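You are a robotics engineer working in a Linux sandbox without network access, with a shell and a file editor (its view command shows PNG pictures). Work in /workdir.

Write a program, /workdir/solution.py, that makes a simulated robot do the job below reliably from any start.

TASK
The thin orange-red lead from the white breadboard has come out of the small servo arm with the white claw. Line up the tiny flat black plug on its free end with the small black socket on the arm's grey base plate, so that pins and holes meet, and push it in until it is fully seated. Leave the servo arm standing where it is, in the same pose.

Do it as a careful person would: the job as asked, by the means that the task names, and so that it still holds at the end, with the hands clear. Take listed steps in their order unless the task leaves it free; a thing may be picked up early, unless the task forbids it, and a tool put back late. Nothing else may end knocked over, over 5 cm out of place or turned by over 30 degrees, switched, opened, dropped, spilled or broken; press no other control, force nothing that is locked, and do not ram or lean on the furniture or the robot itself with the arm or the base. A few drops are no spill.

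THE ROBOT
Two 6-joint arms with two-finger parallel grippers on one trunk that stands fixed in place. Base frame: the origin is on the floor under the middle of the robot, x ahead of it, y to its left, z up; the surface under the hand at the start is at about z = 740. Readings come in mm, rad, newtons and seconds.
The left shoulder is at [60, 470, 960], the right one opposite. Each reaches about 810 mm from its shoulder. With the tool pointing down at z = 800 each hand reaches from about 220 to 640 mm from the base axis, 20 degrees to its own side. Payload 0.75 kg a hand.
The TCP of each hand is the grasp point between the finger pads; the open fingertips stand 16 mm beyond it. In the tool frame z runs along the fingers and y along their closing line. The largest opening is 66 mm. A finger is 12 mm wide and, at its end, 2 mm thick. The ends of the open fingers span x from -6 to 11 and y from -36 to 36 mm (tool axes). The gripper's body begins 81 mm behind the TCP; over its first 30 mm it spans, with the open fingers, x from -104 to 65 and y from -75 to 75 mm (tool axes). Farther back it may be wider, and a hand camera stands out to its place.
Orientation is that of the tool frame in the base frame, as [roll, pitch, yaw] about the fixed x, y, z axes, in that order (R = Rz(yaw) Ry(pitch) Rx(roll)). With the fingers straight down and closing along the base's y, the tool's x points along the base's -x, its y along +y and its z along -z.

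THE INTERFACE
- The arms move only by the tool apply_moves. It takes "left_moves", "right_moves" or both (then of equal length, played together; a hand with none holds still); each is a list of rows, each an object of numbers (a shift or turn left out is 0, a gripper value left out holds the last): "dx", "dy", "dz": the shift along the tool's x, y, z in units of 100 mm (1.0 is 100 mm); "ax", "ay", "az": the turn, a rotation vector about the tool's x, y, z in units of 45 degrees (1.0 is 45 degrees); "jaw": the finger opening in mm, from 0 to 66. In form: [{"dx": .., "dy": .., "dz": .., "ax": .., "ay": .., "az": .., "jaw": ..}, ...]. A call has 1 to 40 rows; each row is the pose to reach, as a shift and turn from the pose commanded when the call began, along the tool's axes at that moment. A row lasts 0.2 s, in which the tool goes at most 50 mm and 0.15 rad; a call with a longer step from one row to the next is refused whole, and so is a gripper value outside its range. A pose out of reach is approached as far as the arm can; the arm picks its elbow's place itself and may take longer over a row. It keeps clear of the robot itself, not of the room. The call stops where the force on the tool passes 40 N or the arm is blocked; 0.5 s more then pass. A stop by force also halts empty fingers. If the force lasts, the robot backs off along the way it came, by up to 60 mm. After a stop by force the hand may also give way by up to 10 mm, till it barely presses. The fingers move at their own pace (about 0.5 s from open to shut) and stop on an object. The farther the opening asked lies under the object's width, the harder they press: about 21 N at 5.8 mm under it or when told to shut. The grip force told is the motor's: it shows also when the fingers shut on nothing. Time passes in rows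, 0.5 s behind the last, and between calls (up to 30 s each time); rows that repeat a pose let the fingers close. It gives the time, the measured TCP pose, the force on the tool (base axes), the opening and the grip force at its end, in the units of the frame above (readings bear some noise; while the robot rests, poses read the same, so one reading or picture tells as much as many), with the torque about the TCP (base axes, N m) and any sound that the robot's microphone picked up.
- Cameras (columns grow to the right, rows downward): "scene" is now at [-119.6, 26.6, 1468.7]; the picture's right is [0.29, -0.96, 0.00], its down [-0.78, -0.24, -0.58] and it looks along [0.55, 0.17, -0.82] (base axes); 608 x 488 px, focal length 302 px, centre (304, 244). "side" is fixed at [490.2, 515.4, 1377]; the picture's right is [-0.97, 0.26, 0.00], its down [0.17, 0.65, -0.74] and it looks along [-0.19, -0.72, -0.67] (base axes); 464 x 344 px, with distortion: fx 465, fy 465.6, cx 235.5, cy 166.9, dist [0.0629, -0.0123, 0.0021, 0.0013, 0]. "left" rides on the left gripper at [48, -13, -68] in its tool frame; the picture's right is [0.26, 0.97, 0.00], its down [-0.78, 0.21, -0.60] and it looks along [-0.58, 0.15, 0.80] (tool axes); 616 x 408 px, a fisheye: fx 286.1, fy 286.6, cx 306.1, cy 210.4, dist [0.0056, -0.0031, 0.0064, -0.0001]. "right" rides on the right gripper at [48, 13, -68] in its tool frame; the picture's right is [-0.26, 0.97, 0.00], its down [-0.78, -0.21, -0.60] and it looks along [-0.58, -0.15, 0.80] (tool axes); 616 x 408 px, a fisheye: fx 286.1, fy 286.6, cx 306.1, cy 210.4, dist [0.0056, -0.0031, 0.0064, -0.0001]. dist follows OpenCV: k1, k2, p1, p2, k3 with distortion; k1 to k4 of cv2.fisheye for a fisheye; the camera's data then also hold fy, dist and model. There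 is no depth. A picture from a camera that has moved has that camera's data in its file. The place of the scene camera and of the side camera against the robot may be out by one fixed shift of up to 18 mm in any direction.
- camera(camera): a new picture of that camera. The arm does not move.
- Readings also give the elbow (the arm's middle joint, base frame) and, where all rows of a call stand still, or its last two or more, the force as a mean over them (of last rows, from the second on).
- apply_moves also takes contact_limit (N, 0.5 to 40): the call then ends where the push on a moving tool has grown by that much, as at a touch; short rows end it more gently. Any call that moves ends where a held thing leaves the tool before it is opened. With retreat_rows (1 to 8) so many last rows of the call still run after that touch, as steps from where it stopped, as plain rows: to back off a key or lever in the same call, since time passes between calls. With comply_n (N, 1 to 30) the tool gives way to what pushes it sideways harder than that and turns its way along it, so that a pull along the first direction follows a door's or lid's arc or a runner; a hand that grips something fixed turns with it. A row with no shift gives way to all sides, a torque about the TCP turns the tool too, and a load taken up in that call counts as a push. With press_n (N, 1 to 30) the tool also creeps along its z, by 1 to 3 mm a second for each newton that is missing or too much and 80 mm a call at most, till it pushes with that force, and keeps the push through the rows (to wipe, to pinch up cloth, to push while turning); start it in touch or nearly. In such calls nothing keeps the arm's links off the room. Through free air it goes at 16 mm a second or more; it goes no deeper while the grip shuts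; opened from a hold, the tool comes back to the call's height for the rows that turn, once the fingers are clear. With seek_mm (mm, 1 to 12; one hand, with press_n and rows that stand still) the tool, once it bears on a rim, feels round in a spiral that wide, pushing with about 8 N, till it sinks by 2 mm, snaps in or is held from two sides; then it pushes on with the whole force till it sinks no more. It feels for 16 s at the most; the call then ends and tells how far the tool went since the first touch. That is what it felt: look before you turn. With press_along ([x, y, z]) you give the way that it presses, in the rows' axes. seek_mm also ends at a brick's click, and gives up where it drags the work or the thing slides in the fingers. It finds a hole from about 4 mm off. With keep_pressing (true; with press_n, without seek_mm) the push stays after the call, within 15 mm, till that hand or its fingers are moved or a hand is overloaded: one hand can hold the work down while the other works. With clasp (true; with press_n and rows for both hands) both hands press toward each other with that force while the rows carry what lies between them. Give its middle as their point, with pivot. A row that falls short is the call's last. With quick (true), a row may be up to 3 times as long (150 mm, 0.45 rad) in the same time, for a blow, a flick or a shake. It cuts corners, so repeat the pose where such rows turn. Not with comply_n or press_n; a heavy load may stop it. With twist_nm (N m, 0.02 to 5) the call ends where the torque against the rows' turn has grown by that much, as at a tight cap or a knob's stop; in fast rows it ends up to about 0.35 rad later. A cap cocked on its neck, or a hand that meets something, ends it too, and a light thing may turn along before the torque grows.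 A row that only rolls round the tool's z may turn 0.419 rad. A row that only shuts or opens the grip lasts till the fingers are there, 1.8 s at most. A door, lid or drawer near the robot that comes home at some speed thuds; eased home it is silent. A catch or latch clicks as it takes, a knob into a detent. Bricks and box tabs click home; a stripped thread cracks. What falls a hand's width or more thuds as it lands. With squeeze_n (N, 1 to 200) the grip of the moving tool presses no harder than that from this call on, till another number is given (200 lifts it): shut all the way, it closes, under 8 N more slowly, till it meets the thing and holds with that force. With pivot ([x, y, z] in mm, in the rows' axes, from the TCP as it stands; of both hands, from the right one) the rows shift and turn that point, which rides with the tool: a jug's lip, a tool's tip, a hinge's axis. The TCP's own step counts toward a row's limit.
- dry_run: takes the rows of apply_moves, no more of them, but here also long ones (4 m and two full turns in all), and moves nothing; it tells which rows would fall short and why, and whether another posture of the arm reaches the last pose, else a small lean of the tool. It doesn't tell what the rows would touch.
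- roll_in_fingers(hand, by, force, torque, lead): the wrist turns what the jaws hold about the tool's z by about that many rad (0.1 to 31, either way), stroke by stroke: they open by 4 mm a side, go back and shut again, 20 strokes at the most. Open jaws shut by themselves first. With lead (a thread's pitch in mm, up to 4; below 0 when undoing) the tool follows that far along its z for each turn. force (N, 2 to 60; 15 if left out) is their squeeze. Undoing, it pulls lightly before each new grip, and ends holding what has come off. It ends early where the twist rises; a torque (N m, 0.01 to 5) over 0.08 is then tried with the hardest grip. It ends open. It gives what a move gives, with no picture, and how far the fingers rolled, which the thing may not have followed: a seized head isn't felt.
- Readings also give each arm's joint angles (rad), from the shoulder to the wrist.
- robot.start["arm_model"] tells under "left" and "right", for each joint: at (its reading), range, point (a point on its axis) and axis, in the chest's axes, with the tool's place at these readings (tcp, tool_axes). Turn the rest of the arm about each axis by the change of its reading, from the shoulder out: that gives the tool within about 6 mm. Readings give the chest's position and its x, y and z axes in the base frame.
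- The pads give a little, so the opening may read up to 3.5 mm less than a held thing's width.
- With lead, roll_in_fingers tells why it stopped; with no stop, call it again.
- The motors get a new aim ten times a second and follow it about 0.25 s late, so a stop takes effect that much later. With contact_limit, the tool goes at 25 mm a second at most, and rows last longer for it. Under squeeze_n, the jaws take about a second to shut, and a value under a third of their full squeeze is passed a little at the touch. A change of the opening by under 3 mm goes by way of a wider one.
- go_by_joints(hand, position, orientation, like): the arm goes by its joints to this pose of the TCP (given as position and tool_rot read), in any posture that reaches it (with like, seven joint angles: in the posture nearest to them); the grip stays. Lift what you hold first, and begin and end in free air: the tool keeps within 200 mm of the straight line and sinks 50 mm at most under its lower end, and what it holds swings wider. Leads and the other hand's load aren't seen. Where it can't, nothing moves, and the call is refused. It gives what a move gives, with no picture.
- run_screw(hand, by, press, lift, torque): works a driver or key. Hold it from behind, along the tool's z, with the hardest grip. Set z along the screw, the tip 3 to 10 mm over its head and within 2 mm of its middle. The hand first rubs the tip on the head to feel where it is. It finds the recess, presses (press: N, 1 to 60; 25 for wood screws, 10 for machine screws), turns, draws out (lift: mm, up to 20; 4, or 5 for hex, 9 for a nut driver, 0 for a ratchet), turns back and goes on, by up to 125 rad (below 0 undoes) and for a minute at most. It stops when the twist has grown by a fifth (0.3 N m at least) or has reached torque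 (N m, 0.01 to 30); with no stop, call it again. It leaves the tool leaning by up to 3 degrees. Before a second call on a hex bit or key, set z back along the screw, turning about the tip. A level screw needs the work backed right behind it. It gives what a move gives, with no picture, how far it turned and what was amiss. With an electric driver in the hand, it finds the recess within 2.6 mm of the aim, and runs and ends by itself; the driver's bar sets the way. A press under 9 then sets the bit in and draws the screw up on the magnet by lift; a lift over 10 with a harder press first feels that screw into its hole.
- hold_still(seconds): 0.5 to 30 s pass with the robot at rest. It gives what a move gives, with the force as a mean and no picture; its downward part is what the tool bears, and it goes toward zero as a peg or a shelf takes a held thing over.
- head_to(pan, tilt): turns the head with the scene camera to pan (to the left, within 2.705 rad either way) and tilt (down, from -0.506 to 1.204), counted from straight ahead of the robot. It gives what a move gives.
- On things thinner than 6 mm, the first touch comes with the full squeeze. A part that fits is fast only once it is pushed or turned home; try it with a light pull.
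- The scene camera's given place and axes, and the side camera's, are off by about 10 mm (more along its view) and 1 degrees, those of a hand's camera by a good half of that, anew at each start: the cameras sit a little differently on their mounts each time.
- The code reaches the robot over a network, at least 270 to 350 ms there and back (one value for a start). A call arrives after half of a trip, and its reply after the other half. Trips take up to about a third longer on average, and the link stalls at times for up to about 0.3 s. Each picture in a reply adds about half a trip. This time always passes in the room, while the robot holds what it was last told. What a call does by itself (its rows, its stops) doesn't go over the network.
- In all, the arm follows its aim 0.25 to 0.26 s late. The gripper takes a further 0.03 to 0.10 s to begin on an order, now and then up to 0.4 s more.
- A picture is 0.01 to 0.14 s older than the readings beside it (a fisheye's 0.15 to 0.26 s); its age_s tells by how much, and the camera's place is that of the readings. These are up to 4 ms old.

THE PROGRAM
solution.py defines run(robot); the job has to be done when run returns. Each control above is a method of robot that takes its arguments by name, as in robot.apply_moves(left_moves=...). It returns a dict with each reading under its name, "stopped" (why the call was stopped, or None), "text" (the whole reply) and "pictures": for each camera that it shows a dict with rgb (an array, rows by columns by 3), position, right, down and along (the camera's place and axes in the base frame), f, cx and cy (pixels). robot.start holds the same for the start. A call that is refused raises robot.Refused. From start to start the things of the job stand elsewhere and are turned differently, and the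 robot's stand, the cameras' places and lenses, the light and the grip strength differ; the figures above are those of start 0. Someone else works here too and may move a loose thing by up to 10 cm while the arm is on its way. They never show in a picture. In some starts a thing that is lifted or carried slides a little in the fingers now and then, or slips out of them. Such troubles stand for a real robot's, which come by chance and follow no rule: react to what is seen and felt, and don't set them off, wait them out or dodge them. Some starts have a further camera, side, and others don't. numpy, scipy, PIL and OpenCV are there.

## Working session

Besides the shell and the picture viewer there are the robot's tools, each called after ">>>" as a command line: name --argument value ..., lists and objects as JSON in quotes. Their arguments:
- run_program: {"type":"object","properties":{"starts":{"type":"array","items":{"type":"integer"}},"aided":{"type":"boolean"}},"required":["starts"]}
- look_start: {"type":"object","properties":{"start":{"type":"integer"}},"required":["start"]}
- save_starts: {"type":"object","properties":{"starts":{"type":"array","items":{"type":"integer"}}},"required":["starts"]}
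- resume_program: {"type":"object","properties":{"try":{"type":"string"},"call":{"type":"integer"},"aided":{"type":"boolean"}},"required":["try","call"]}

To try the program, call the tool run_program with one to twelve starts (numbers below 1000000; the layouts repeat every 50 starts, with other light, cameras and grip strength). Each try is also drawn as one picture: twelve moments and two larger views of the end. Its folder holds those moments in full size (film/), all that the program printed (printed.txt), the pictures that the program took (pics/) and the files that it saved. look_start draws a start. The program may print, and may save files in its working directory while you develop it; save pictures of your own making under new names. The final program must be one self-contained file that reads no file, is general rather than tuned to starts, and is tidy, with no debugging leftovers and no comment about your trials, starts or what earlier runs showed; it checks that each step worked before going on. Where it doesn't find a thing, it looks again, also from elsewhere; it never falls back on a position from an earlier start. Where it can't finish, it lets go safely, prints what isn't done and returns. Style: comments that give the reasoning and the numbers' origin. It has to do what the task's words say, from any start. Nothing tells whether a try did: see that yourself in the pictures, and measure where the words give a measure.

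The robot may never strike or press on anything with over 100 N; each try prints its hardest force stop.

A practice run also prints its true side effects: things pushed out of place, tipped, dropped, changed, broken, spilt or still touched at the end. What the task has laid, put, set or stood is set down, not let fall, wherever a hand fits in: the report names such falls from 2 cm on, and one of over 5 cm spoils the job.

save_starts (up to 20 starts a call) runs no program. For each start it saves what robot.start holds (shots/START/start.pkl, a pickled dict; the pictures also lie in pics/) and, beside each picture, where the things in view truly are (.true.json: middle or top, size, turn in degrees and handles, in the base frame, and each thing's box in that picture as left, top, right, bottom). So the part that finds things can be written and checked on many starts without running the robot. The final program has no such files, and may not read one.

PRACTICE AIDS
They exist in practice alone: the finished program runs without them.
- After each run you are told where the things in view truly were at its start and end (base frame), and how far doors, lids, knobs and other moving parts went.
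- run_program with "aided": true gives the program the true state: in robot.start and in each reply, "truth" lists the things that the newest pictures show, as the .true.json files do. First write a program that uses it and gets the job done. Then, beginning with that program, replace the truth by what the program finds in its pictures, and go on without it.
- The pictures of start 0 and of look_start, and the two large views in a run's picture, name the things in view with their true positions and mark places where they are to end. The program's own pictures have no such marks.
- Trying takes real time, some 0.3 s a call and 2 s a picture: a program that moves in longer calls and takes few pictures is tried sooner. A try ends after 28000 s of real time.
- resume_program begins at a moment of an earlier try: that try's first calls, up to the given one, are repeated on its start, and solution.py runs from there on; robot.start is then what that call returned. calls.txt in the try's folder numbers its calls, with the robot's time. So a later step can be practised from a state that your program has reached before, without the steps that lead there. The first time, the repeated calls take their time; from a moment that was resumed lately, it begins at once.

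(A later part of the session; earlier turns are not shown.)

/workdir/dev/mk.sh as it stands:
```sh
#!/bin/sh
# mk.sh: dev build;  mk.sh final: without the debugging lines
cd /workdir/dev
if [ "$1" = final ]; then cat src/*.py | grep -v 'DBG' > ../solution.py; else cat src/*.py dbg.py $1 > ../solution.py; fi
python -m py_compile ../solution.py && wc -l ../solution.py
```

>>> run_program --starts '[722274,824359,812121,327902,965490,954589,607285,224361,96285,152195,171556,628348]'

```text
start 722274: the program ran to its end; ended at 303 s after 135 calls; force stops 0; side effects: none; picture: runs/087_start722274/film.png
truly, at the start (base frame, mm): servo lead rig plug middle [456.0, 176.0, 746.0], turned 36.0 degrees; servo claw rig middle [432.0, -114.0, 765.0], turned -159.0 degrees; claw boom middle [385.0, -122.0, 826.0], turned to -0.0 degrees (shut -25.0, open 50.0); claw turntable middle [431.0, -111.0, 815.0], turned to -0.0 degrees (shut -75.0, open 75.0); claw wrist middle [336.0, -144.0, 815.0], turned to 0.0 degrees (shut -75.0, open 75.0); claw thumb middle [309.0, -182.0, 828.0], turned to 17.5 degrees (shut 0.0, open 35.0); claw finger middle [295.0, -145.0, 828.0], turned to 17.5 degrees (shut 0.0, open 35.0); roll knob middle [494.0, 294.0, 769.0], turned to -0.0 degrees (shut -150.0, open 150.0); pan knob middle [474.0, 319.0, 769.0], turned to 0.0 degrees (shut -150.0, open 150.0); tilt knob middle [513.0, 269.0, 769.0], turned to -50.0 degrees (shut -150.0, open 150.0); claw knob middle [533.0, 244.0, 769.0], turned to 0.0 degrees (shut -150.0, open 150.0); test cube middle [650.0, -335.0, 748.0], turned -78.0 degrees; knob board middle [522.0, 287.0, 760.0], turned -52.0 degrees; green test lead middle [731.0, -60.0, 763.0];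 crocodile clip middle [550.0, 362.0, 800.0], turned -142.0 degrees; claw wire middle [566.0, 344.0, 798.0]
truly, at the end (base frame, mm): servo lead rig plug middle [488.0, -115.0, 762.0], turned -160.0 degrees; servo claw rig middle [432.0, -114.0, 765.0], turned -159.0 degrees; crocodile clip middle [550.0, 362.0, 800.0], turned -143.0 degrees; pan wire middle [555.0, 365.0, 794.0]; stripboard middle [475.0, -595.0, 748.0], turned -84.0 degrees; pan knob middle [474.0, 319.0, 769.0], turned to -0.0 degrees (shut -150.0, open 150.0); claw wire middle [566.0, 344.0, 798.0]; roll knob middle [494.0, 294.0, 769.0], turned to -0.0 degrees (shut -150.0, open 150.0); pliers middle [557.0, -616.0, 748.0], turned -94.0 degrees; claw thumb middle [309.0, -182.0, 828.0], turned to 17.5 degrees (shut 0.0, open 35.0); tilt knob middle [513.0, 269.0, 769.0], turned to -50.0 degrees (shut -150.0, open 150.0); weight disc middle [599.0, 363.0, 768.0], turned -102.0 degrees; breadboard middle [635.0, 369.0, 806.0], turned -143.0 degrees; knob board middle [522.0, 287.0, 760.0], turned -52.0 degrees; crocodile clip middle [607.0, 286.0, 793.0], turned -143.0 degrees; fibreboard base plate middle [632.0, 450.0, 742.0], turned -113.0 degrees
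truly, parts that move: claw boom turns from -25 (shut) to 50 (open) degrees: -0 at the start, -0.1 to -0 on the way, -0.1 at the end; claw turntable turns from -75 (shut) to 75 (open) degrees: -0 at the start, -0 to -0 on the way, -0 at the end; claw wrist turns from -75 (shut) to 75 (open) degrees: 0 at the start, 0 to 0 on the way, 0 at the end; claw thumb turns from 0 (shut) to 35 (open) degrees: 17.5 at the start, 17.5 to 17.5 on the way, 17.5 at the end; claw finger turns from 0 (shut) to 35 (open) degrees: 17.5 at the start, 17.5 to 17.5 on the way, 17.5 at the end; roll knob turns from -150 (shut) to 150 (open) degrees: -0 at the start, -0 to -0 on the way, -0 at the end; pan knob turns from -150 (shut) to 150 (open) degrees: 0 at the start, 0 to 0 on the way, -0 at the end; tilt knob turns from -150 (shut) to 150 (open) degrees: -50 at the start, -50 to -50 on the way, -50 at the end
The socket lies at the end of the lead's reach, so the breadboard may have been drawn along.

start 824359: the program ran to its end; ended at 226 s after 126 calls; force stops 0; side effects: none; picture: runs/087_start824359/film.png
truly, at the start (base frame, mm): servo lead rig plug middle [397.0, -14.0, 746.0], turned -20.0 degrees; servo claw rig middle [523.0, -168.0, 765.0], turned -73.0 degrees; claw turntable middle [520.0, -169.0, 815.0], turned to -0.0 degrees (shut -75.0, open 75.0); servo lead middle [584.0, 120.0, 766.0]; claw boom middle [528.0, -215.0, 826.0], turned to -0.0 degrees (shut -25.0, open 50.0); knob board middle [622.0, 187.0, 760.0], turned -52.0 degrees; claw wrist middle [547.0, -265.0, 815.0], turned to 0.0 degrees (shut -75.0, open 75.0); claw finger middle [545.0, -306.0, 828.0], turned to 17.5 degrees (shut 0.0, open 35.0); claw thumb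 middle [583.0, -295.0, 828.0], turned to 17.5 degrees (shut 0.0, open 35.0); crocodile clip middle [650.0, 262.0, 800.0], turned -142.0 degrees; claw wire middle [666.0, 244.0, 798.0]; roll wire middle [653.0, 266.0, 793.0]; pan wire middle [655.0, 265.0, 794.0]; crocodile clip middle [709.0, 188.0, 793.0], turned -142.0 degrees; tilt wire middle [699.0, 230.0, 801.0]
truly, at the end (base frame, mm): servo lead rig plug middle [527.0, -112.0, 762.0], turned -79.0 degrees; servo claw rig middle [523.0, -168.0, 765.0], turned -73.0 degrees; claw finger middle [544.0, -307.0, 828.0], turned to 17.5 degrees (shut 0.0, open 35.0); claw thumb middle [582.0, -295.0, 828.0], turned to 17.5 degrees (shut 0.0, open 35.0); claw wrist middle [546.0, -266.0, 815.0], turned to 0.1 degrees (shut -75.0, open 75.0); claw boom middle [528.0, -216.0, 826.0], turned to -0.2 degrees (shut -25.0, open 50.0); claw turntable middle [519.0, -169.0, 815.0], turned to -0.5 degrees (shut -75.0, open 75.0); stripboard middle [575.0, -695.0, 748.0], turned -84.0 degrees; pan knob middle [574.0, 219.0, 769.0], turned to -0.0 degrees (shut -150.0, open 150.0); crocodile clip middle [650.0, 262.0, 800.0], turned -142.0 degrees; roll wire middle [653.0, 266.0, 793.0]; pan wire middle [655.0, 265.0, 794.0]; claw wire middle [666.0, 244.0, 798.0]; roll knob middle [594.0, 194.0, 769.0], turned to -0.0 degrees (shut -150.0, open 150.0); pliers middle [657.0, -716.0, 748.0], turned -94.0 degrees; weight disc middle [699.0, 263.0, 768.0], turned -102.0 degrees
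truly, parts that move: claw turntable turns from -75 (shut) to 75 (open) degrees: -0 at the start, -0.5 to -0 on the way, -0.5 at the end; claw boom turns from -25 (shut) to 50 (open) degrees: -0 at the start, -0.2 to -0 on the way, -0.2 at the end; claw wrist turns from -75 (shut) to 75 (open) degrees: 0 at the start, 0 to 0.1 on the way, 0.1 at the end; claw finger turns from 0 (shut) to 35 (open) degrees: 17.5 at the start, 17.5 to 17.5 on the way, 17.5 at the end; claw thumb turns from 0 (shut) to 35 (open) degrees: 17.5 at the start, 17.5 to 17.5 on the way, 17.5 at the end; pan knob turns from -150 (shut) to 150 (open) degrees: 0 at the start, 0 to 0 on the way, -0 at the end; claw knob turns from -150 (shut) to 150 (open) degrees: 0 at the start, 0 to 0 on the way, 0 at the end; tilt knob turns from -150 (shut) to 150 (open) degrees: -50 at the start, -50 to -50 on the way, -50 at the end

start 812121: the program ran to its end; ended at 187 s after 93 calls; force stops 0; side effects: none; picture: runs/087_start812121/film.png
truly, at the start (base frame, mm): servo lead rig plug middle [386.0, 103.0, 746.0], turned 165.0 degrees; servo claw rig middle [362.0, 3.0, 765.0], turned 154.0 degrees; claw finger middle [245.0, 81.0, 828.0], turned to 17.5 degrees (shut 0.0, open 35.0); claw boom middle [324.0, 31.0, 826.0], turned to -0.0 degrees (shut -25.0, open 50.0); claw wrist middle [274.0, 52.0, 815.0], turned to 0.0 degrees (shut -75.0, open 75.0); claw turntable middle [364.0, 6.0, 815.0], turned to -0.0 degrees (shut -75.0, open 75.0); claw thumb middle [228.0, 45.0, 828.0], turned to 17.5 degrees (shut 0.0, open 35.0); pan knob middle [524.0, 269.0, 769.0], turned to 0.0 degrees (shut -150.0, open 150.0); roll knob middle [544.0, 244.0, 769.0], turned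 to -0.0 degrees (shut -150.0, open 150.0); tilt knob middle [563.0, 219.0, 769.0], turned to -50.0 degrees (shut -150.0, open 150.0); claw knob middle [583.0, 194.0, 769.0], turned to 0.0 degrees (shut -150.0, open 150.0); knob board middle [572.0, 237.0, 760.0], turned -52.0 degrees; crocodile clip middle [600.0, 312.0, 800.0], turned -142.0 degrees; servo lead middle [595.0, 179.0, 760.0]; claw wire middle [616.0, 294.0, 798.0]; roll wire middle [603.0, 316.0, 793.0]
truly, at the end (base frame, mm): servo lead rig plug middle [400.0, -38.0, 762.0], turned 148.0 degrees; servo claw rig middle [362.0, 3.0, 765.0], turned 155.0 degrees; crocodile clip middle [600.0, 312.0, 800.0], turned -142.0 degrees; stripboard middle [525.0, -645.0, 748.0], turned -84.0 degrees; pan knob middle [524.0, 269.0, 769.0], turned to 0.0 degrees (shut -150.0, open 150.0); pan wire middle [605.0, 315.0, 794.0]; roll knob middle [544.0, 244.0, 769.0], turned to -0.0 degrees (shut -150.0, open 150.0); pliers middle [607.0, -665.0, 748.0], turned -94.0 degrees; weight disc middle [648.0, 313.0, 768.0], turned -102.0 degrees; tilt knob middle [563.0, 219.0, 769.0], turned to -50.0 degrees (shut -150.0, open 150.0); knob board middle [572.0, 237.0, 760.0], turned -52.0 degrees; breadboard middle [684.0, 321.0, 806.0], turned -142.0 degrees; fibreboard base plate middle [682.0, 401.0, 742.0], turned -113.0 degrees; test cube middle [700.0, -385.0, 748.0], turned -78.0 degrees; claw knob middle [583.0, 194.0, 769.0], turned to 0.0 degrees (shut -150.0, open 150.0); crocodile clip middle [658.0, 238.0, 793.0], turned -142.0 degrees
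truly, parts that move: claw finger turns from 0 (shut) to 35 (open) degrees: 17.5 at the start, 17.5 to 17.5 on the way, 17.5 at the end; claw boom turns from -25 (shut) to 50 (open) degrees: -0 at the start, -0.2 to -0 on the way, -0.2 at the end; claw wrist turns from -75 (shut) to 75 (open) degrees: 0 at the start, 0 to 0.1 on the way, 0.1 at the end; claw turntable turns from -75 (shut) to 75 (open) degrees: -0 at the start, -0 to -0 on the way, -0 at the end; claw thumb turns from 0 (shut) to 35 (open) degrees: 17.5 at the start, 17.5 to 17.5 on the way, 17.5 at the end; pan knob turns from -150 (shut) to 150 (open) degrees: 0 at the start, 0 to 0 on the way, 0 at the end; roll knob turns from -150 (shut) to 150 (open) degrees: -0 at the start, -0 to -0 on the way, -0 at the end; tilt knob turns from -150 (shut) to 150 (open) degrees: -50 at the start, -50 to -50 on the way, -50 at the end

start 327902: the program ran to its end; ended at 169 s after 89 calls; force stops 0; side effects: none; picture: runs/087_start327902/film.png
truly, at the start (base frame, mm): servo lead rig plug middle [413.0, 40.0, 746.0], turned -84.0 degrees; servo claw rig middle [391.0, -72.0, 765.0], turned -109.0 degrees; claw boom middle [367.0, -113.0, 826.0], turned to -0.0 degrees (shut -25.0, open 50.0); claw thumb middle [365.0, -210.0, 828.0], turned to 17.5 degrees (shut 0.0, open 35.0); claw finger middle [328.0, -197.0, 828.0], turned to 17.5 degrees (shut 0.0, open 35.0); claw wrist middle [353.0, -165.0, 815.0], turned to 0.0 degrees (shut -75.0, open 75.0); claw turntable middle [388.0, -71.0, 815.0], turned to -0.0 degrees (shut -75.0, open 75.0); pan knob middle [524.0, 219.0, 769.0], turned to 0.0 degrees (shut -150.0, open 150.0); roll knob middle [544.0, 194.0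, 769.0], turned to -0.0 degrees (shut -150.0, open 150.0); tilt knob middle [563.0, 169.0, 769.0], turned to -50.0 degrees (shut -150.0, open 150.0); knob board middle [572.0, 187.0, 760.0], turned -52.0 degrees; crocodile clip middle [600.0, 262.0, 800.0], turned -142.0 degrees; roll wire middle [603.0, 266.0, 793.0]; claw wire middle [616.0, 244.0, 798.0]; pan wire middle [605.0, 265.0, 794.0]; servo lead middle [607.0, 139.0, 759.0]
truly, at the end (base frame, mm): servo lead rig plug middle [428.0, -30.0, 762.0], turned -105.0 degrees; servo claw rig middle [391.0, -72.0, 765.0], turned -109.0 degrees; claw thumb middle [365.0, -210.0, 828.0], turned to 17.5 degrees (shut 0.0, open 35.0); claw finger middle [328.0, -197.0, 828.0], turned to 17.5 degrees (shut 0.0, open 35.0); claw wrist middle [353.0, -165.0, 815.0], turned to 0.0 degrees (shut -75.0, open 75.0); crocodile clip middle [600.0, 262.0, 800.0], turned -142.0 degrees; stripboard middle [525.0, -695.0, 748.0], turned -84.0 degrees; pan wire middle [605.0, 265.0, 794.0]; claw boom middle [367.0, -113.0, 826.0], turned to -0.1 degrees (shut -25.0, open 50.0); test cube middle [700.0, -435.0, 748.0], turned -78.0 degrees; pliers middle [607.0, -716.0, 748.0], turned -94.0 degrees; weight disc middle [649.0, 263.0, 768.0], turned -102.0 degrees; fibreboard base plate middle [682.0, 351.0, 742.0], turned -113.0 degrees; breadboard middle [684.0, 271.0, 806.0], turned -142.0 degrees; knob board middle [572.0, 187.0, 760.0], turned -52.0 degrees; screw dish middle [730.0, -510.0, 753.0], turned -90.0 degrees
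truly, parts that move: claw boom turns from -25 (shut) to 50 (open) degrees: -0 at the start, -0.1 to -0 on the way, -0.1 at the end; claw thumb turns from 0 (shut) to 35 (open) degrees: 17.5 at the start, 17.5 to 17.5 on the way, 17.5 at the end; claw finger turns from 0 (shut) to 35 (open) degrees: 17.5 at the start, 17.5 to 17.5 on the way, 17.5 at the end; claw wrist turns from -75 (shut) to 75 (open) degrees: 0 at the start, 0 to 0 on the way, 0 at the end; claw turntable turns from -75 (shut) to 75 (open) degrees: -0 at the start, -0 to -0 on the way, -0 at the end; pan knob turns from -150 (shut) to 150 (open) degrees: 0 at the start, 0 to 0 on the way, 0 at the end; roll knob turns from -150 (shut) to 150 (open) degrees: -0 at the start, -0 to -0 on the way, -0 at the end; tilt knob turns from -150 (shut) to 150 (open) degrees: -50 at the start, -50 to -50 on the way, -50 at the end

start 965490: the program ran to its end; ended at 261 s after 130 calls; force stops 0; side effects: none; picture: runs/087_start965490/film.png
truly, at the start (base frame, mm): servo lead rig plug middle [482.0, 94.0, 746.0], turned -171.0 degrees; servo claw rig middle [484.0, -34.0, 765.0], turned 1.0 degrees; claw turntable middle [484.0, -38.0, 815.0], turned to -0.0 degrees (shut -75.0, open 75.0); claw boom middle [531.0, -43.0, 826.0], turned to -0.0 degrees (shut -25.0, open 50.0); claw wrist middle [584.0, -39.0, 815.0], turned to 0.0 degrees (shut -75.0, open 75.0); claw finger middle [623.0, -52.0, 828.0], turned to 17.5 degrees (shut 0.0, open 35.0); claw thumb middle [622.0, -12.0, 828.0], turned to 17.5 degrees (shut 0.0, open 35.0); pan knob middle [574.0, 269.0, 769.0], turned to 0.0 degrees (shut -150.0, open 150.0); knob board middle [622.0, 237.0, 760.0],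 turned -52.0 degrees; crocodile clip middle [650.0, 312.0, 800.0], turned -142.0 degrees
truly, at the end (base frame, mm): servo lead rig plug middle [432.0, -14.0, 762.0], turned 1.0 degrees; servo claw rig middle [484.0, -34.0, 765.0], turned 1.0 degrees; crocodile clip middle [639.0, 307.0, 800.0], turned -150.0 degrees; stripboard middle [575.0, -645.0, 748.0], turned -84.0 degrees; knob board middle [604.0, 235.0, 760.0], turned -58.0 degrees; pliers middle [657.0, -665.0, 748.0], turned -94.0 degrees; weight disc middle [698.0, 313.0, 768.0], turned -102.0 degrees; breadboard middle [724.0, 303.0, 806.0], turned -150.0 degrees; fibreboard base plate middle [732.0, 401.0, 742.0], turned -113.0 degrees; crocodile clip middle [686.0, 225.0, 793.0], turned -150.0 degrees; servo lead middle [576.0, 138.0, 773.0]
truly, parts that move: claw turntable turns from -75 (shut) to 75 (open) degrees: -0 at the start, -0 to -0 on the way, -0 at the end; claw boom turns from -25 (shut) to 50 (open) degrees: -0 at the start, -0.2 to -0 on the way, -0.2 at the end; claw wrist turns from -75 (shut) to 75 (open) degrees: 0 at the start, 0 to 0.1 on the way, 0.1 at the end; claw finger turns from 0 (shut) to 35 (open) degrees: 17.5 at the start, 17.5 to 17.5 on the way, 17.5 at the end; claw thumb turns from 0 (shut) to 35 (open) degrees: 17.5 at the start, 17.5 to 17.5 on the way, 17.5 at the end; pan knob turns from -150 (shut) to 150 (open) degrees: 0 at the start, 0 to 0 on the way, -0 at the end; claw knob turns from -150 (shut) to 150 (open) degrees: 0 at the start, 0 to 0 on the way, -0 at the end; tilt knob turns from -150 (shut) to 150 (open) degrees: -50 at the start, -50 to -50 on the way, -50 at the end

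start 954589: the program ran to its end; ended at 211 s after 95 calls; force stops 0; side effects: none; picture: runs/087_start954589/film.png
truly, at the start (base frame, mm): servo lead rig plug middle [271.0, 101.0, 746.0], turned 70.0 degrees; servo claw rig middle [428.0, -100.0, 765.0], turned -43.0 degrees; servo lead middle [482.0, 176.0, 770.0]; tilt knob middle [513.0, 219.0, 769.0], turned to -50.0 degrees (shut -150.0, open 150.0); roll knob middle [494.0, 244.0, 769.0], turned to -0.0 degrees (shut -150.0, open 150.0); claw knob middle [533.0, 194.0, 769.0], turned to 0.0 degrees (shut -150.0, open 150.0); pan knob middle [474.0, 269.0, 769.0], turned to 0.0 degrees (shut -150.0, open 150.0); knob board middle [522.0, 237.0, 760.0], turned -52.0 degrees; claw boom middle [456.0, -139.0, 826.0], turned to -0.0 degrees (shut -25.0, open 50.0); claw turntable middle [426.0, -103.0, 815.0], turned to -0.0 degrees (shut -75.0, open 75.0); crocodile clip middle [550.0, 312.0, 800.0], turned -142.0 degrees; claw wire middle [566.0, 294.0, 798.0]; crocodile clip middle [609.0, 238.0, 793.0], turned -142.0 degrees; roll wire middle [553.0, 316.0, 793.0]; pan wire middle [555.0, 315.0, 794.0]; claw wrist middle [497.0, -173.0, 815.0], turned to 0.0 degrees (shut -75.0, open 75.0)
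truly, at the end (base frame, mm): servo lead rig plug middle [403.0, -50.0, 762.0], turned -47.0 degrees; servo claw rig middle [427.0, -100.0, 765.0], turned -42.0 degrees; crocodile clip middle [549.0, 313.0, 800.0], turned -144.0 degrees; pan wire middle [554.0, 316.0, 794.0]; roll wire middle [553.0, 316.0, 793.0]; stripboard middle [475.0, -645.0, 748.0], turned -84.0 degrees; claw finger middle [517.0, -208.0, 828.0], turned to 17.5 degrees (shut 0.0, open 35.0); pliers middle [557.0, -666.0, 748.0], turned -94.0 degrees; weight disc middle [598.0, 313.0, 768.0], turned -102.0 degrees; breadboard middle [634.0, 320.0, 806.0], turned -144.0 degrees; claw wrist middle [498.0, -172.0, 815.0], turned to 0.1 degrees (shut -75.0, open 75.0); claw thumb middle [544.0, -178.0, 828.0], turned to 17.5 degrees (shut 0.0, open 35.0); test cube middle [650.0, -385.0, 748.0], turned -78.0 degrees; fibreboard base plate middle [632.0, 400.0, 742.0], turned -113.0 degrees; claw boom middle [456.0, -138.0, 826.0], turned to -0.2 degrees (shut -25.0, open 50.0); knob board middle [522.0, 237.0, 760.0], turned -52.0 degrees
truly, parts that move: tilt knob turns from -150 (shut) to 150 (open) degrees: -50 at the start, -50 to -50 on the way, -50 at the end; roll knob turns from -150 (shut) to 150 (open) degrees: -0 at the start, -0 to -0 on the way, 0 at the end; claw knob turns from -150 (shut) to 150 (open) degrees: 0 at the start, 0 to 0 on the way, 0 at the end; pan knob turns from -150 (shut) to 150 (open) degrees: 0 at the start, 0 to 0 on the way, -0 at the end; claw boom turns from -25 (shut) to 50 (open) degrees: -0 at the start, -0.2 to -0 on the way, -0.2 at the end; claw turntable turns from -75 (shut) to 75 (open) degrees: -0 at the start, -0 to 0.1 on the way, 0.1 at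 the end; claw wrist turns from -75 (shut) to 75 (open) degrees: 0 at the start, 0 to 0.1 on the way, 0.1 at the end; claw finger turns from 0 (shut) to 35 (open) degrees: 17.5 at the start, 17.5 to 17.5 on the way, 17.5 at the end

start 607285: the program ran to its end; ended at 367 s after 194 calls; force stops 0; side effects: none; picture: runs/087_start607285/film.png
truly, at the start (base frame, mm): servo lead rig plug middle [433.0, 125.0, 746.0], turned 149.0 degrees; servo claw rig middle [414.0, -151.0, 765.0], turned -43.0 degrees; claw turntable middle [412.0, -154.0, 815.0], turned to -0.0 degrees (shut -75.0, open 75.0); claw boom middle [442.0, -189.0, 826.0], turned to -0.0 degrees (shut -25.0, open 50.0); claw wrist middle [483.0, -224.0, 815.0], turned to 0.0 degrees (shut -75.0, open 75.0); claw finger middle [502.0, -260.0, 828.0], turned to 17.5 degrees (shut 0.0, open 35.0); claw thumb middle [529.0, -231.0, 828.0], turned to 17.5 degrees (shut 0.0, open 35.0); pan knob middle [524.0, 219.0, 769.0], turned to 0.0 degrees (shut -150.0, open 150.0); tilt knob middle [563.0, 169.0, 769.0], turned to -50.0 degrees (shut -150.0, open 150.0); knob board middle [572.0, 187.0, 760.0], turned -52.0 degrees; crocodile clip middle [600.0, 262.0, 800.0], turned -142.0 degrees; claw wire middle [616.0, 244.0, 798.0]; roll wire middle [603.0, 266.0, 793.0]; pan wire middle [605.0, 265.0, 794.0]; servo lead middle [625.0, 147.0, 758.0]; crocodile clip middle [658.0, 188.0, 793.0], turned -142.0 degrees
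truly, at the end (base frame, mm): servo lead rig plug middle [390.0, -100.0, 762.0], turned -42.0 degrees; servo claw rig middle [414.0, -151.0, 765.0], turned -43.0 degrees; claw finger middle [502.0, -259.0, 828.0], turned to 17.5 degrees (shut 0.0, open 35.0); claw wrist middle [483.0, -223.0, 814.0], turned to 0.1 degrees (shut -75.0, open 75.0); claw thumb middle [529.0, -230.0, 828.0], turned to 17.5 degrees (shut 0.0, open 35.0); claw boom middle [442.0, -189.0, 826.0], turned to -0.3 degrees (shut -25.0, open 50.0); crocodile clip middle [598.0, 263.0, 800.0], turned -145.0 degrees; roll wire middle [602.0, 266.0, 793.0]; pan wire middle [604.0, 265.0, 795.0]; stripboard middle [525.0, -695.0, 748.0], turned -84.0 degrees; claw turntable middle [411.0, -153.0, 815.0], turned to 0.0 degrees (shut -75.0, open 75.0); claw wire middle [615.0, 244.0, 798.0]; tilt wire middle [647.0, 229.0, 802.0]; weight disc middle [649.0, 263.0, 768.0], turned -102.0 degrees; pliers middle [607.0, -715.0, 748.0], turned -94.0 degrees; fibreboard base plate middle [682.0, 351.0, 742.0], turned -113.0 degrees
truly, parts that move: claw turntable turns from -75 (shut) to 75 (open) degrees: -0 at the start, -0 to -0 on the way, 0 at the end; claw boom turns from -25 (shut) to 50 (open) degrees: -0 at the start, -0.3 to -0 on the way, -0.3 at the end; claw wrist turns from -75 (shut) to 75 (open) degrees: 0 at the start, 0 to 0.1 on the way, 0.1 at the end; claw finger turns from 0 (shut) to 35 (open) degrees: 17.5 at the start, 17.5 to 17.5 on the way, 17.5 at the end; claw thumb turns from 0 (shut) to 35 (open) degrees: 17.5 at the start, 17.5 to 17.5 on the way, 17.5 at the end; pan knob turns from -150 (shut) to 150 (open) degrees: 0 at the start, 0 to 0 on the way, 0 at the end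; tilt knob turns from -150 (shut) to 150 (open) degrees: -50 at the start, -50 to -50 on the way, -50 at the end; roll knob turns from -150 (shut) to 150 (open) degrees: -0 at the start, -0 to -0 on the way, 0 at the end
the plug came out again when it was let go

start 224361: the program ran to its end; ended at 179 s after 92 calls; force stops 0; side effects: none; picture: runs/087_start224361/film.png
truly, at the start (base frame, mm): servo lead rig plug middle [419.0, 208.0, 746.0], turned 49.0 degrees; servo claw rig middle [465.0, -59.0, 765.0], turned 40.0 degrees; claw turntable middle [467.0, -62.0, 815.0], turned to -0.0 degrees (shut -75.0, open 75.0); claw boom middle [507.0, -36.0, 826.0], turned to -0.0 degrees (shut -25.0, open 50.0); claw wrist middle [546.0, 0.0, 815.0], turned to 0.0 degrees (shut -75.0, open 75.0); pan knob middle [524.0, 269.0, 769.0], turned to 0.0 degrees (shut -150.0, open 150.0); claw thumb middle [559.0, 45.0, 828.0], turned to 17.5 degrees (shut 0.0, open 35.0); roll knob middle [544.0, 244.0, 769.0], turned to -0.0 degrees (shut -150.0, open 150.0); claw finger middle [584.0, 14.0, 828.0], turned to 17.5 degrees (shut 0.0, open 35.0); tilt knob middle [563.0, 219.0, 769.0], turned to -50.0 degrees (shut -150.0, open 150.0); knob board middle [572.0, 237.0, 760.0], turned -52.0 degrees; crocodile clip middle [600.0, 312.0, 800.0], turned -142.0 degrees; claw knob middle [583.0, 194.0, 769.0], turned to 0.0 degrees (shut -150.0, open 150.0); roll wire middle [603.0, 316.0, 793.0]; pan wire middle [605.0, 315.0, 794.0]; claw wire middle [616.0, 294.0, 798.0]
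truly, at the end (base frame, mm): servo lead rig plug middle [412.0, -76.0, 762.0], turned 40.0 degrees; servo claw rig middle [465.0, -59.0, 765.0], turned 40.0 degrees; crocodile clip middle [600.0, 312.0, 800.0], turned -142.0 degrees; pan knob middle [524.0, 269.0, 769.0], turned to 0.0 degrees (shut -150.0, open 150.0); roll wire middle [603.0, 316.0, 793.0]; pan wire middle [605.0, 315.0, 794.0]; stripboard middle [525.0, -645.0, 748.0], turned -84.0 degrees; claw wire middle [616.0, 294.0, 798.0]; roll knob middle [544.0, 244.0, 769.0], turned to -0.0 degrees (shut -150.0, open 150.0); timer chip middle [663.0, 309.0, 804.0], turned -142.0 degrees; tilt wire middle [649.0, 280.0, 801.0]; weight disc middle [648.0, 313.0, 768.0], turned -102.0 degrees; pliers middle [607.0, -665.0, 748.0], turned -94.0 degrees; tilt knob middle [563.0, 219.0, 769.0], turned to -50.0 degrees (shut -150.0, open 150.0); capacitor middle [674.0, 286.0, 814.0], turned -142.0 degrees; knob board middle [572.0, 237.0, 760.0], turned -52.0 degrees
truly, parts that move: claw turntable turns from -75 (shut) to 75 (open) degrees: -0 at the start, -0 to -0 on the way, 0 at the end; claw boom turns from -25 (shut) to 50 (open) degrees: -0 at the start, -0.1 to -0 on the way, -0.1 at the end; claw wrist turns from -75 (shut) to 75 (open) degrees: 0 at the start, 0 to 0 on the way, 0 at the end; pan knob turns from -150 (shut) to 150 (open) degrees: 0 at the start, 0 to 0 on the way, 0 at the end; claw thumb turns from 0 (shut) to 35 (open) degrees: 17.5 at the start, 17.5 to 17.5 on the way, 17.5 at the end; roll knob turns from -150 (shut) to 150 (open) degrees: -0 at the start, -0 to -0 on the way, -0 at the end; claw finger turns from 0 (shut) to 35 (open) degrees: 17.5 at the start, 17.5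 to 17.5 on the way, 17.5 at the end; tilt knob turns from -150 (shut) to 150 (open) degrees: -50 at the start, -50 to -50 on the way, -50 at the end

start 96285: the program ran to its end; ended at 275 s after 131 calls; force stops 0; side effects: none; picture: runs/087_start96285/film.png
truly, at the start (base frame, mm): servo lead rig plug middle [433.0, 125.0, 746.0], turned 149.0 degrees; servo claw rig middle [414.0, -151.0, 765.0], turned -43.0 degrees; claw turntable middle [412.0, -154.0, 815.0], turned to -0.0 degrees (shut -75.0, open 75.0); claw boom middle [442.0, -190.0, 826.0], turned to -0.0 degrees (shut -25.0, open 50.0); claw wrist middle [483.0, -224.0, 815.0], turned to 0.0 degrees (shut -75.0, open 75.0); claw finger middle [502.0, -260.0, 828.0], turned to 17.5 degrees (shut 0.0, open 35.0); claw thumb middle [529.0, -231.0, 828.0], turned to 17.5 degrees (shut 0.0, open 35.0); pan knob middle [524.0, 219.0, 769.0], turned to 0.0 degrees (shut -150.0, open 150.0); claw knob middle [583.0, 144.0, 769.0], turned to 0.0 degrees (shut -150.0, open 150.0); knob board middle [572.0, 187.0, 760.0], turned -52.0 degrees; crocodile clip middle [600.0, 262.0, 800.0], turned -142.0 degrees; claw wire middle [616.0, 244.0, 798.0]; roll wire middle [603.0, 266.0, 793.0]; pan wire middle [605.0, 265.0, 794.0]; servo lead middle [625.0, 147.0, 758.0]; tilt wire middle [649.0, 230.0, 801.0]
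truly, at the end (base frame, mm): servo lead rig plug middle [390.0, -100.0, 762.0], turned -38.0 degrees; servo claw rig middle [414.0, -151.0, 765.0], turned -43.0 degrees; claw finger middle [502.0, -260.0, 828.0], turned to 17.5 degrees (shut 0.0, open 35.0); claw wrist middle [483.0, -224.0, 815.0], turned to 0.1 degrees (shut -75.0, open 75.0); claw thumb middle [529.0, -231.0, 828.0], turned to 17.5 degrees (shut 0.0, open 35.0); claw boom middle [442.0, -190.0, 826.0], turned to -0.2 degrees (shut -25.0, open 50.0); crocodile clip middle [599.0, 263.0, 800.0], turned -143.0 degrees; roll wire middle [603.0, 266.0, 793.0]; pan wire middle [604.0, 265.0, 794.0]; stripboard middle [525.0, -695.0, 748.0], turned -84.0 degrees; claw turntable middle [411.0, -154.0, 815.0], turned to -0.0 degrees (shut -75.0, open 75.0); claw wire middle [616.0, 244.0, 798.0]; weight disc middle [649.0, 263.0, 768.0], turned -102.0 degrees; tilt wire middle [648.0, 230.0, 802.0]; pliers middle [607.0, -716.0, 748.0], turned -94.0 degrees; breadboard middle [684.0, 270.0, 806.0], turned -143.0 degrees
truly, parts that move: claw turntable turns from -75 (shut) to 75 (open) degrees: -0 at the start, -0 to -0 on the way, -0 at the end; claw boom turns from -25 (shut) to 50 (open) degrees: -0 at the start, -0.2 to -0 on the way, -0.2 at the end; claw wrist turns from -75 (shut) to 75 (open) degrees: 0 at the start, 0 to 0.1 on the way, 0.1 at the end; claw finger turns from 0 (shut) to 35 (open) degrees: 17.5 at the start, 17.5 to 17.5 on the way, 17.5 at the end; claw thumb turns from 0 (shut) to 35 (open) degrees: 17.5 at the start, 17.5 to 17.5 on the way, 17.5 at the end; pan knob turns from -150 (shut) to 150 (open) degrees: 0 at the start, 0 to 0 on the way, 0 at the end; claw knob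 turns from -150 (shut) to 150 (open) degrees: 0 at the start, 0 to 0 on the way, 0 at the end; roll knob turns from -150 (shut) to 150 (open) degrees: -0 at the start, -0 to -0 on the way, -0 at the end

start 152195: the program ran to its end; ended at 278 s after 135 calls; force stops 0; side effects: none; picture: runs/087_start152195/film.png
truly, at the start (base frame, mm): servo lead rig plug middle [334.0, -60.0, 746.0], turned -163.0 degrees; servo claw rig middle [467.0, -159.0, 765.0], turned 130.0 degrees; claw thumb middle [363.0, -65.0, 828.0], turned to 17.5 degrees (shut 0.0, open 35.0); claw finger middle [393.0, -40.0, 828.0], turned to 17.5 degrees (shut 0.0, open 35.0); claw boom middle [444.0, -117.0, 826.0], turned to -0.0 degrees (shut -25.0, open 50.0); claw turntable middle [470.0, -157.0, 815.0], turned to -0.0 degrees (shut -75.0, open 75.0); claw wrist middle [408.0, -78.0, 815.0], turned to 0.0 degrees (shut -75.0, open 75.0); servo lead middle [538.0, 95.0, 766.0]; pan knob middle [524.0, 219.0, 769.0], turned to 0.0 degrees (shut -150.0, open 150.0); roll knob middle [544.0, 194.0, 769.0], turned to 0.0 degrees (shut -150.0, open 150.0); knob board middle [572.0, 187.0, 760.0], turned -52.0 degrees
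truly, at the end (base frame, mm): servo lead rig plug middle [484.0, -213.0, 762.0], turned 130.0 degrees; servo claw rig middle [467.0, -159.0, 765.0], turned 130.0 degrees; stripboard middle [525.0, -695.0, 748.0], turned -84.0 degrees; claw turntable middle [470.0, -157.0, 815.0], turned to -0.0 degrees (shut -75.0, open 75.0); crocodile clip middle [579.0, 235.0, 800.0], turned -160.0 degrees; pan wire middle [585.0, 236.0, 795.0]; claw boom middle [444.0, -117.0, 826.0], turned to -0.1 degrees (shut -25.0, open 50.0); test cube middle [700.0, -435.0, 748.0], turned -78.0 degrees; pliers middle [607.0, -716.0, 748.0], turned -94.0 degrees; weight disc middle [649.0, 263.0, 768.0], turned -102.0 degrees; knob board middle [529.0, 173.0, 760.0], turned -69.0 degrees; fibreboard base plate middle [682.0, 351.0, 742.0], turned -113.0 degrees; tilt wire middle [615.0, 189.0, 801.0]; screw dish middle [730.0, -510.0, 753.0], turned -90.0 degrees; claw wrist middle [408.0, -78.0, 815.0], turned to 0.0 degrees (shut -75.0, open 75.0); claw thumb middle [363.0, -65.0, 828.0], turned to 17.5 degrees (shut 0.0, open 35.0)
truly, parts that move: claw thumb turns from 0 (shut) to 35 (open) degrees: 17.5 at the start, 17.5 to 17.5 on the way, 17.5 at the end; claw finger turns from 0 (shut) to 35 (open) degrees: 17.5 at the start, 17.5 to 17.5 on the way, 17.5 at the end; claw boom turns from -25 (shut) to 50 (open) degrees: -0 at the start, -0.1 to -0 on the way, -0.1 at the end; claw turntable turns from -75 (shut) to 75 (open) degrees: -0 at the start, -0 to -0 on the way, -0 at the end; claw wrist turns from -75 (shut) to 75 (open) degrees: 0 at the start, 0 to 0 on the way, 0 at the end; pan knob turns from -150 (shut) to 150 (open) degrees: 0 at the start, 0 to 0 on the way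, 0 at the end; roll knob turns from -150 (shut) to 150 (open) degrees: 0 at the start, 0 to 0 on the way, 0 at the end; claw knob turns from -150 (shut) to 150 (open) degrees: 0 at the start, 0 to 0 on the way, 0 at the end
The socket lies at the end of the lead's reach, so the breadboard may have been drawn along.

start 171556: the program ran to its end; ended at 198 s after 95 calls; force stops 0; side effects: none; picture: runs/087_start171556/film.png
truly, at the start (base frame, mm): servo lead rig plug middle [341.0, 33.0, 746.0], turned 133.0 degrees; servo claw rig middle [475.0, -115.0, 765.0], turned -103.0 degrees; claw boom middle [455.0, -158.0, 826.0], turned to -0.0 degrees (shut -25.0, open 50.0); claw finger middle [424.0, -245.0, 828.0], turned to 17.5 degrees (shut 0.0, open 35.0); claw wrist middle [446.0, -211.0, 815.0], turned to 0.0 degrees (shut -75.0, open 75.0); claw turntable middle [472.0, -114.0, 815.0], turned to -0.0 degrees (shut -75.0, open 75.0); claw thumb middle [463.0, -255.0, 828.0], turned to 17.5 degrees (shut 0.0, open 35.0); pan knob middle [524.0, 219.0, 769.0], turned to 0.0 degrees (shut -150.0, open 150.0); roll knob middle [544.0, 194.0, 769.0], turned to -0.0 degrees (shut -150.0, open 150.0); servo lead middle [554.0, 120.0, 766.0]; knob board middle [572.0, 187.0, 760.0], turned -52.0 degrees; crocodile clip middle [600.0, 262.0, 800.0], turned -142.0 degrees; claw wire middle [616.0, 244.0, 798.0]; roll wire middle [603.0, 266.0, 793.0]; pan wire middle [605.0, 265.0, 794.0]; tilt wire middle [649.0, 230.0, 801.0]
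truly, at the end (base frame, mm): servo lead rig plug middle [507.0, -69.0, 762.0], turned -109.0 degrees; servo claw rig middle [475.0, -115.0, 765.0], turned -103.0 degrees; claw finger middle [424.0, -245.0, 828.0], turned to 17.5 degrees (shut 0.0, open 35.0); claw thumb middle [463.0, -254.0, 828.0], turned to 17.5 degrees (shut 0.0, open 35.0); claw wrist middle [446.0, -211.0, 815.0], turned to 0.0 degrees (shut -75.0, open 75.0); claw boom middle [455.0, -158.0, 826.0], turned to -0.1 degrees (shut -25.0, open 50.0); stripboard middle [525.0, -695.0, 748.0], turned -84.0 degrees; pan wire middle [605.0, 265.0, 794.0]; claw wire middle [616.0, 244.0, 798.0]; timer chip middle [663.0, 259.0, 804.0], turned -142.0 degrees; test cube middle [700.0, -435.0, 748.0], turned -78.0 degrees; pliers middle [607.0, -715.0, 748.0], turned -94.0 degrees; weight disc middle [648.0, 263.0, 768.0], turned -102.0 degrees; tilt wire middle [649.0, 230.0, 801.0]; claw turntable middle [471.0, -114.0, 815.0], turned to -0.0 degrees (shut -75.0, open 75.0); breadboard middle [684.0, 271.0, 806.0], turned -142.0 degrees
truly, parts that move: claw boom turns from -25 (shut) to 50 (open) degrees: -0 at the start, -0.1 to -0 on the way, -0.1 at the end; claw finger turns from 0 (shut) to 35 (open) degrees: 17.5 at the start, 17.5 to 17.5 on the way, 17.5 at the end; claw wrist turns from -75 (shut) to 75 (open) degrees: 0 at the start, 0 to 0 on the way, 0 at the end; claw turntable turns from -75 (shut) to 75 (open) degrees: -0 at the start, -0 to -0 on the way, -0 at the end; claw thumb turns from 0 (shut) to 35 (open) degrees: 17.5 at the start, 17.5 to 17.5 on the way, 17.5 at the end; pan knob turns from -150 (shut) to 150 (open) degrees: 0 at the start, 0 to 0 on the way, 0 at the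 end; roll knob turns from -150 (shut) to 150 (open) degrees: -0 at the start, -0 to -0 on the way, 0 at the end; claw knob turns from -150 (shut) to 150 (open) degrees: 0 at the start, 0 to 0 on the way, -0 at the end

start 628348: the program ran to its end; ended at 172 s after 88 calls; force stops 0; side effects: none; picture: runs/087_start628348/film.png
truly, at the start (base frame, mm): servo lead rig plug middle [292.0, 140.0, 746.0], turned 124.0 degrees; servo claw rig middle [414.0, 40.0, 765.0], turned 55.0 degrees; claw turntable middle [417.0, 38.0, 815.0], turned to -0.0 degrees (shut -75.0, open 75.0); claw boom middle [448.0, 73.0, 826.0], turned to -0.0 degrees (shut -25.0, open 50.0); claw thumb middle [477.0, 165.0, 828.0], turned to 17.5 degrees (shut 0.0, open 35.0); claw finger middle [510.0, 142.0, 828.0], turned to 17.5 degrees (shut 0.0, open 35.0); pan knob middle [474.0, 319.0, 769.0], turned to 0.0 degrees (shut -150.0, open 150.0); crocodile clip middle [550.0, 362.0, 800.0], turned -142.0 degrees; claw wrist middle [476.0, 118.0, 815.0], turned to 0.0 degrees (shut -75.0, open 75.0); roll knob middle [494.0, 294.0, 769.0], turned to -0.0 degrees (shut -150.0, open 150.0); claw wire middle [566.0, 344.0, 798.0]; roll wire middle [553.0, 366.0, 793.0]; pan wire middle [555.0, 365.0, 794.0]; tilt knob middle [513.0, 269.0, 769.0], turned to -50.0 degrees (shut -150.0, open 150.0); servo lead middle [504.0, 221.0, 766.0]; tilt wire middle [599.0, 330.0, 801.0]
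truly, at the end (base frame, mm): servo lead rig plug middle [367.0, 10.0, 762.0], turned 54.0 degrees; servo claw rig middle [414.0, 40.0, 765.0], turned 55.0 degrees; pan knob middle [474.0, 319.0, 769.0], turned to 0.0 degrees (shut -150.0, open 150.0); stripboard middle [475.0, -595.0, 748.0], turned -84.0 degrees; roll knob middle [494.0, 294.0, 769.0], turned to -0.0 degrees (shut -150.0, open 150.0); weight disc middle [598.0, 363.0, 768.0], turned -102.0 degrees; pliers middle [557.0, -615.0, 748.0], turned -94.0 degrees; knob board middle [522.0, 287.0, 760.0], turned -52.0 degrees; breadboard middle [634.0, 371.0, 806.0], turned -142.0 degrees; fibreboard base plate middle [632.0, 451.0, 742.0], turned -113.0 degrees; claw thumb middle [477.0, 165.0, 828.0], turned to 17.5 degrees (shut 0.0, open 35.0); servo lead middle [515.0, 184.0, 777.0]; claw finger middle [510.0, 142.0, 828.0], turned to 17.5 degrees (shut 0.0, open 35.0); test cube middle [650.0, -335.0, 748.0], turned -78.0 degrees; screw dish middle [680.0, -410.0, 753.0], turned -90.0 degrees; claw wrist middle [477.0, 118.0, 815.0], turned to 0.0 degrees (shut -75.0, open 75.0)
truly, parts that move: claw turntable turns from -75 (shut) to 75 (open) degrees: -0 at the start, -0 to -0 on the way, -0 at the end; claw boom turns from -25 (shut) to 50 (open) degrees: -0 at the start, -0.1 to -0 on the way, -0.1 at the end; claw thumb turns from 0 (shut) to 35 (open) degrees: 17.5 at the start, 17.5 to 17.5 on the way, 17.5 at the end; claw finger turns from 0 (shut) to 35 (open) degrees: 17.5 at the start, 17.5 to 17.5 on the way, 17.5 at the end; pan knob turns from -150 (shut) to 150 (open) degrees: 0 at the start, 0 to 0 on the way, 0 at the end; claw wrist turns from -75 (shut) to 75 (open) degrees: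 0 at the start, 0 to 0 on the way, 0 at the end; roll knob turns from -150 (shut) to 150 (open) degrees: -0 at the start, -0 to -0 on the way, -0 at the end; tilt knob turns from -150 (shut) to 150 (open) degrees: -50 at the start, -50 to -50 on the way, -50 at the end
```

```bash
cd /workdir; ls runs/087_start152195 runs/087_start152195/film; cat > /tmp/m.py <<'E'
import numpy as np
D={722274:((488,-115,762,-160),(432,-114,-159)),824359:((527,-112,762,-79),(523,-168,-73)),812121:((400,-38,762,148),(362,3,155)),327902:((428,-30,762,-105),(391,-72,-109)),965490:((432,-14,762,1),(484,-34,1)),954589:((403,-50,762,-47),(427,-100,-42)),607285:((390,-100,762,-42),(414,-151,-43)),224361:((412,-76,762,40),(465,-59,40)),96285:((390,-100,762,-38),(414,-151,-43)),152195:((484,-213,762,130),(467,-159,130)),171556:((507,-69,762,-109),(475,-115,-103)),628348:((367,10,762,54),(414,40,55))}
for k,(p,r) in D.items():
    a=np.radians(r[2]);d=np.subtract(p[:2],r[:2]);print(k,np.round([d[0]*np.cos(a)+d[1]*np.sin(a),-d[0]*np.sin(a)+d[1]*np.cos(a)],1),p[2],p[3]-r[2])
a=np.radians(-17.5);R=np.array([[np.cos(a),-np.sin(a)],[np.sin(a),np.cos(a)]])
b=np.array([579,235])+R@np.array([84,9]);print('152195 breadboard moved',np.linalg.norm(b-[684,271]))
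E
python /tmp/m.py
python - <<'E'
import glob,cv2,numpy as np
ims=[]
for s in [722274, 824359, 812121, 327902, 965490, 954589, 607285, 224361, 96285, 152195, 171556, 628348]:
    f=sorted(glob.glob(f'/workdir/runs/087_start{s}/pics/*.png'))
    f=[x for x in f if 'left' in x or 'right' in x][-1]
    im=cv2.imread(f)[20:330,140:500].copy(); cv2.putText(im,str(s),(5,20),0,0.6,(0,0,255),2); ims.append(im)
cv2.imwrite('/tmp/a.png',np.vstack([np.hstack(ims[i:i+4]) for i in (0,4,8)]))
E
```

```text
runs/087_start152195:
calls.txt
film
film.png
pics
printed.txt
solution.py

runs/087_start152195/film:
00_0s.png
01_12s.png
02_34s.png
03_52s.png
04_71s.png
05_89s.png
06_124s.png
07_141s.png
08_170s.png
09_212s.png
10_238s.png
11_278s.png
722274 [-51.9  21. ] 762 -1
824359 [-52.4  20.2] 762 -6
812121 [-51.8  21.1] 762 -7
327902 [-51.8  21.3] 762 4
965490 [-51.6  20.9] 762 0
954589 [-51.3  21.1] 762 -5
607285 [-52.3  20.9] 762 1
224361 [-51.5  21. ] 762 0
96285 [-52.3  20.9] 762 5
152195 [-52.3  21.7] 762 0
171556 [-52.   20.8] 762 -6
628348 [-51.5  21.3] 762 -1
152195 breadboard moved 57.1555694491376
```

View /tmp/a.png

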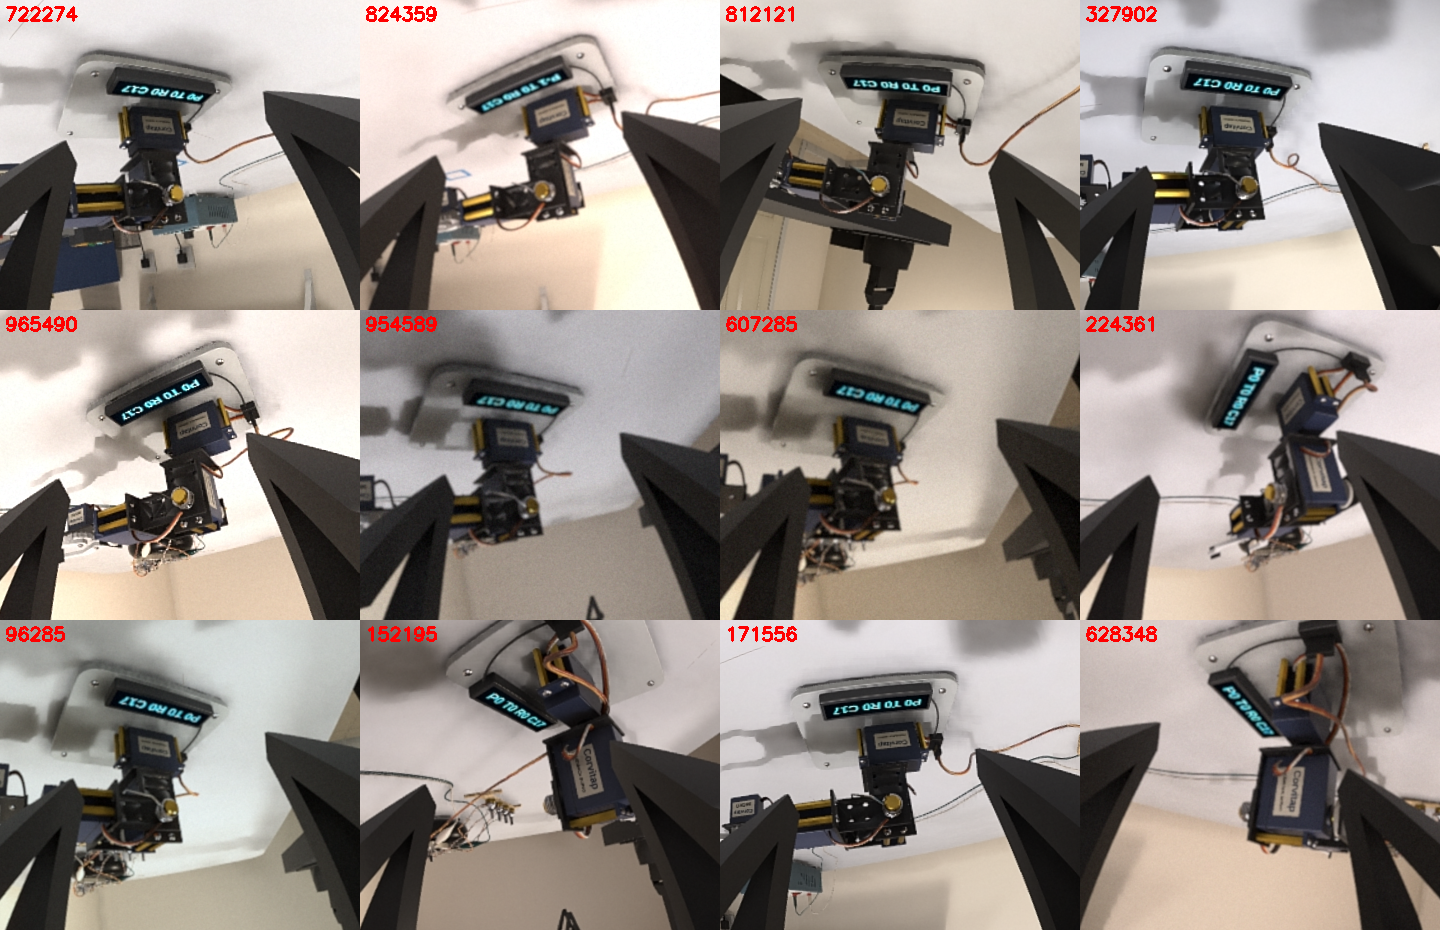

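```bash
cd /workdir; python - <<'E'
import glob,re,collections
d=collections.defaultdict(list)
for f in sorted(glob.glob('runs/*_start*')):
    m=re.match(r'runs/(\d+)_start(\d+)',f)
    d[int(m[1])].append(int(m[2])%50)
for k in sorted(d)[-20:]: print(k,d[k])
seen=set(d[85]+d[86]+d[87]); print('not run since 085:',sorted(set(range(50))-seen))
E
cat runs/087_start607285/printed.txt; grep -n -i -E "snap|pop" runs/087_start607285/calls.txt | head
```

```text
68 [13, 14, 15, 16, 18, 19, 21, 22, 23, 24, 3, 6]
69 [21, 14, 49, 22, 18, 7, 17, 37, 40, 44, 5, 3]
70 [8, 46, 30, 45, 23, 41, 38, 9, 15, 21, 48, 32]
71 [31, 33, 36, 43, 47, 39, 27, 26, 29, 34, 25]
72 [33, 36]
73 [33]
74 [33]
75 [33]
76 [33]
77 [36]
78 [33]
79 [36]
80 [24]
81 [42]
82 [24]
83 [7, 12, 15, 24, 31, 33, 35, 36, 40, 42, 33, 36]
84 [10, 13, 21, 24, 29, 31, 33, 24, 31, 33, 33, 33]
85 [1, 3, 10, 24, 31, 10, 24, 31]
86 [1, 2, 18, 20, 31]
87 [45, 6, 11, 2, 35, 48, 24, 21, 9, 39, 35, 40]
not run since 085: [0, 4, 5, 7, 8, 12, 13, 14, 15, 16, 17, 19, 22, 23, 25, 26, 27, 28, 29, 30, 32, 33, 34, 36, 37, 38, 41, 42, 43, 44, 46, 47, 49]
the plug came out again when it was let go
```

```bash
cd /workdir/dev; ./mk.sh
```

```text
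1930 ../solution.py
```

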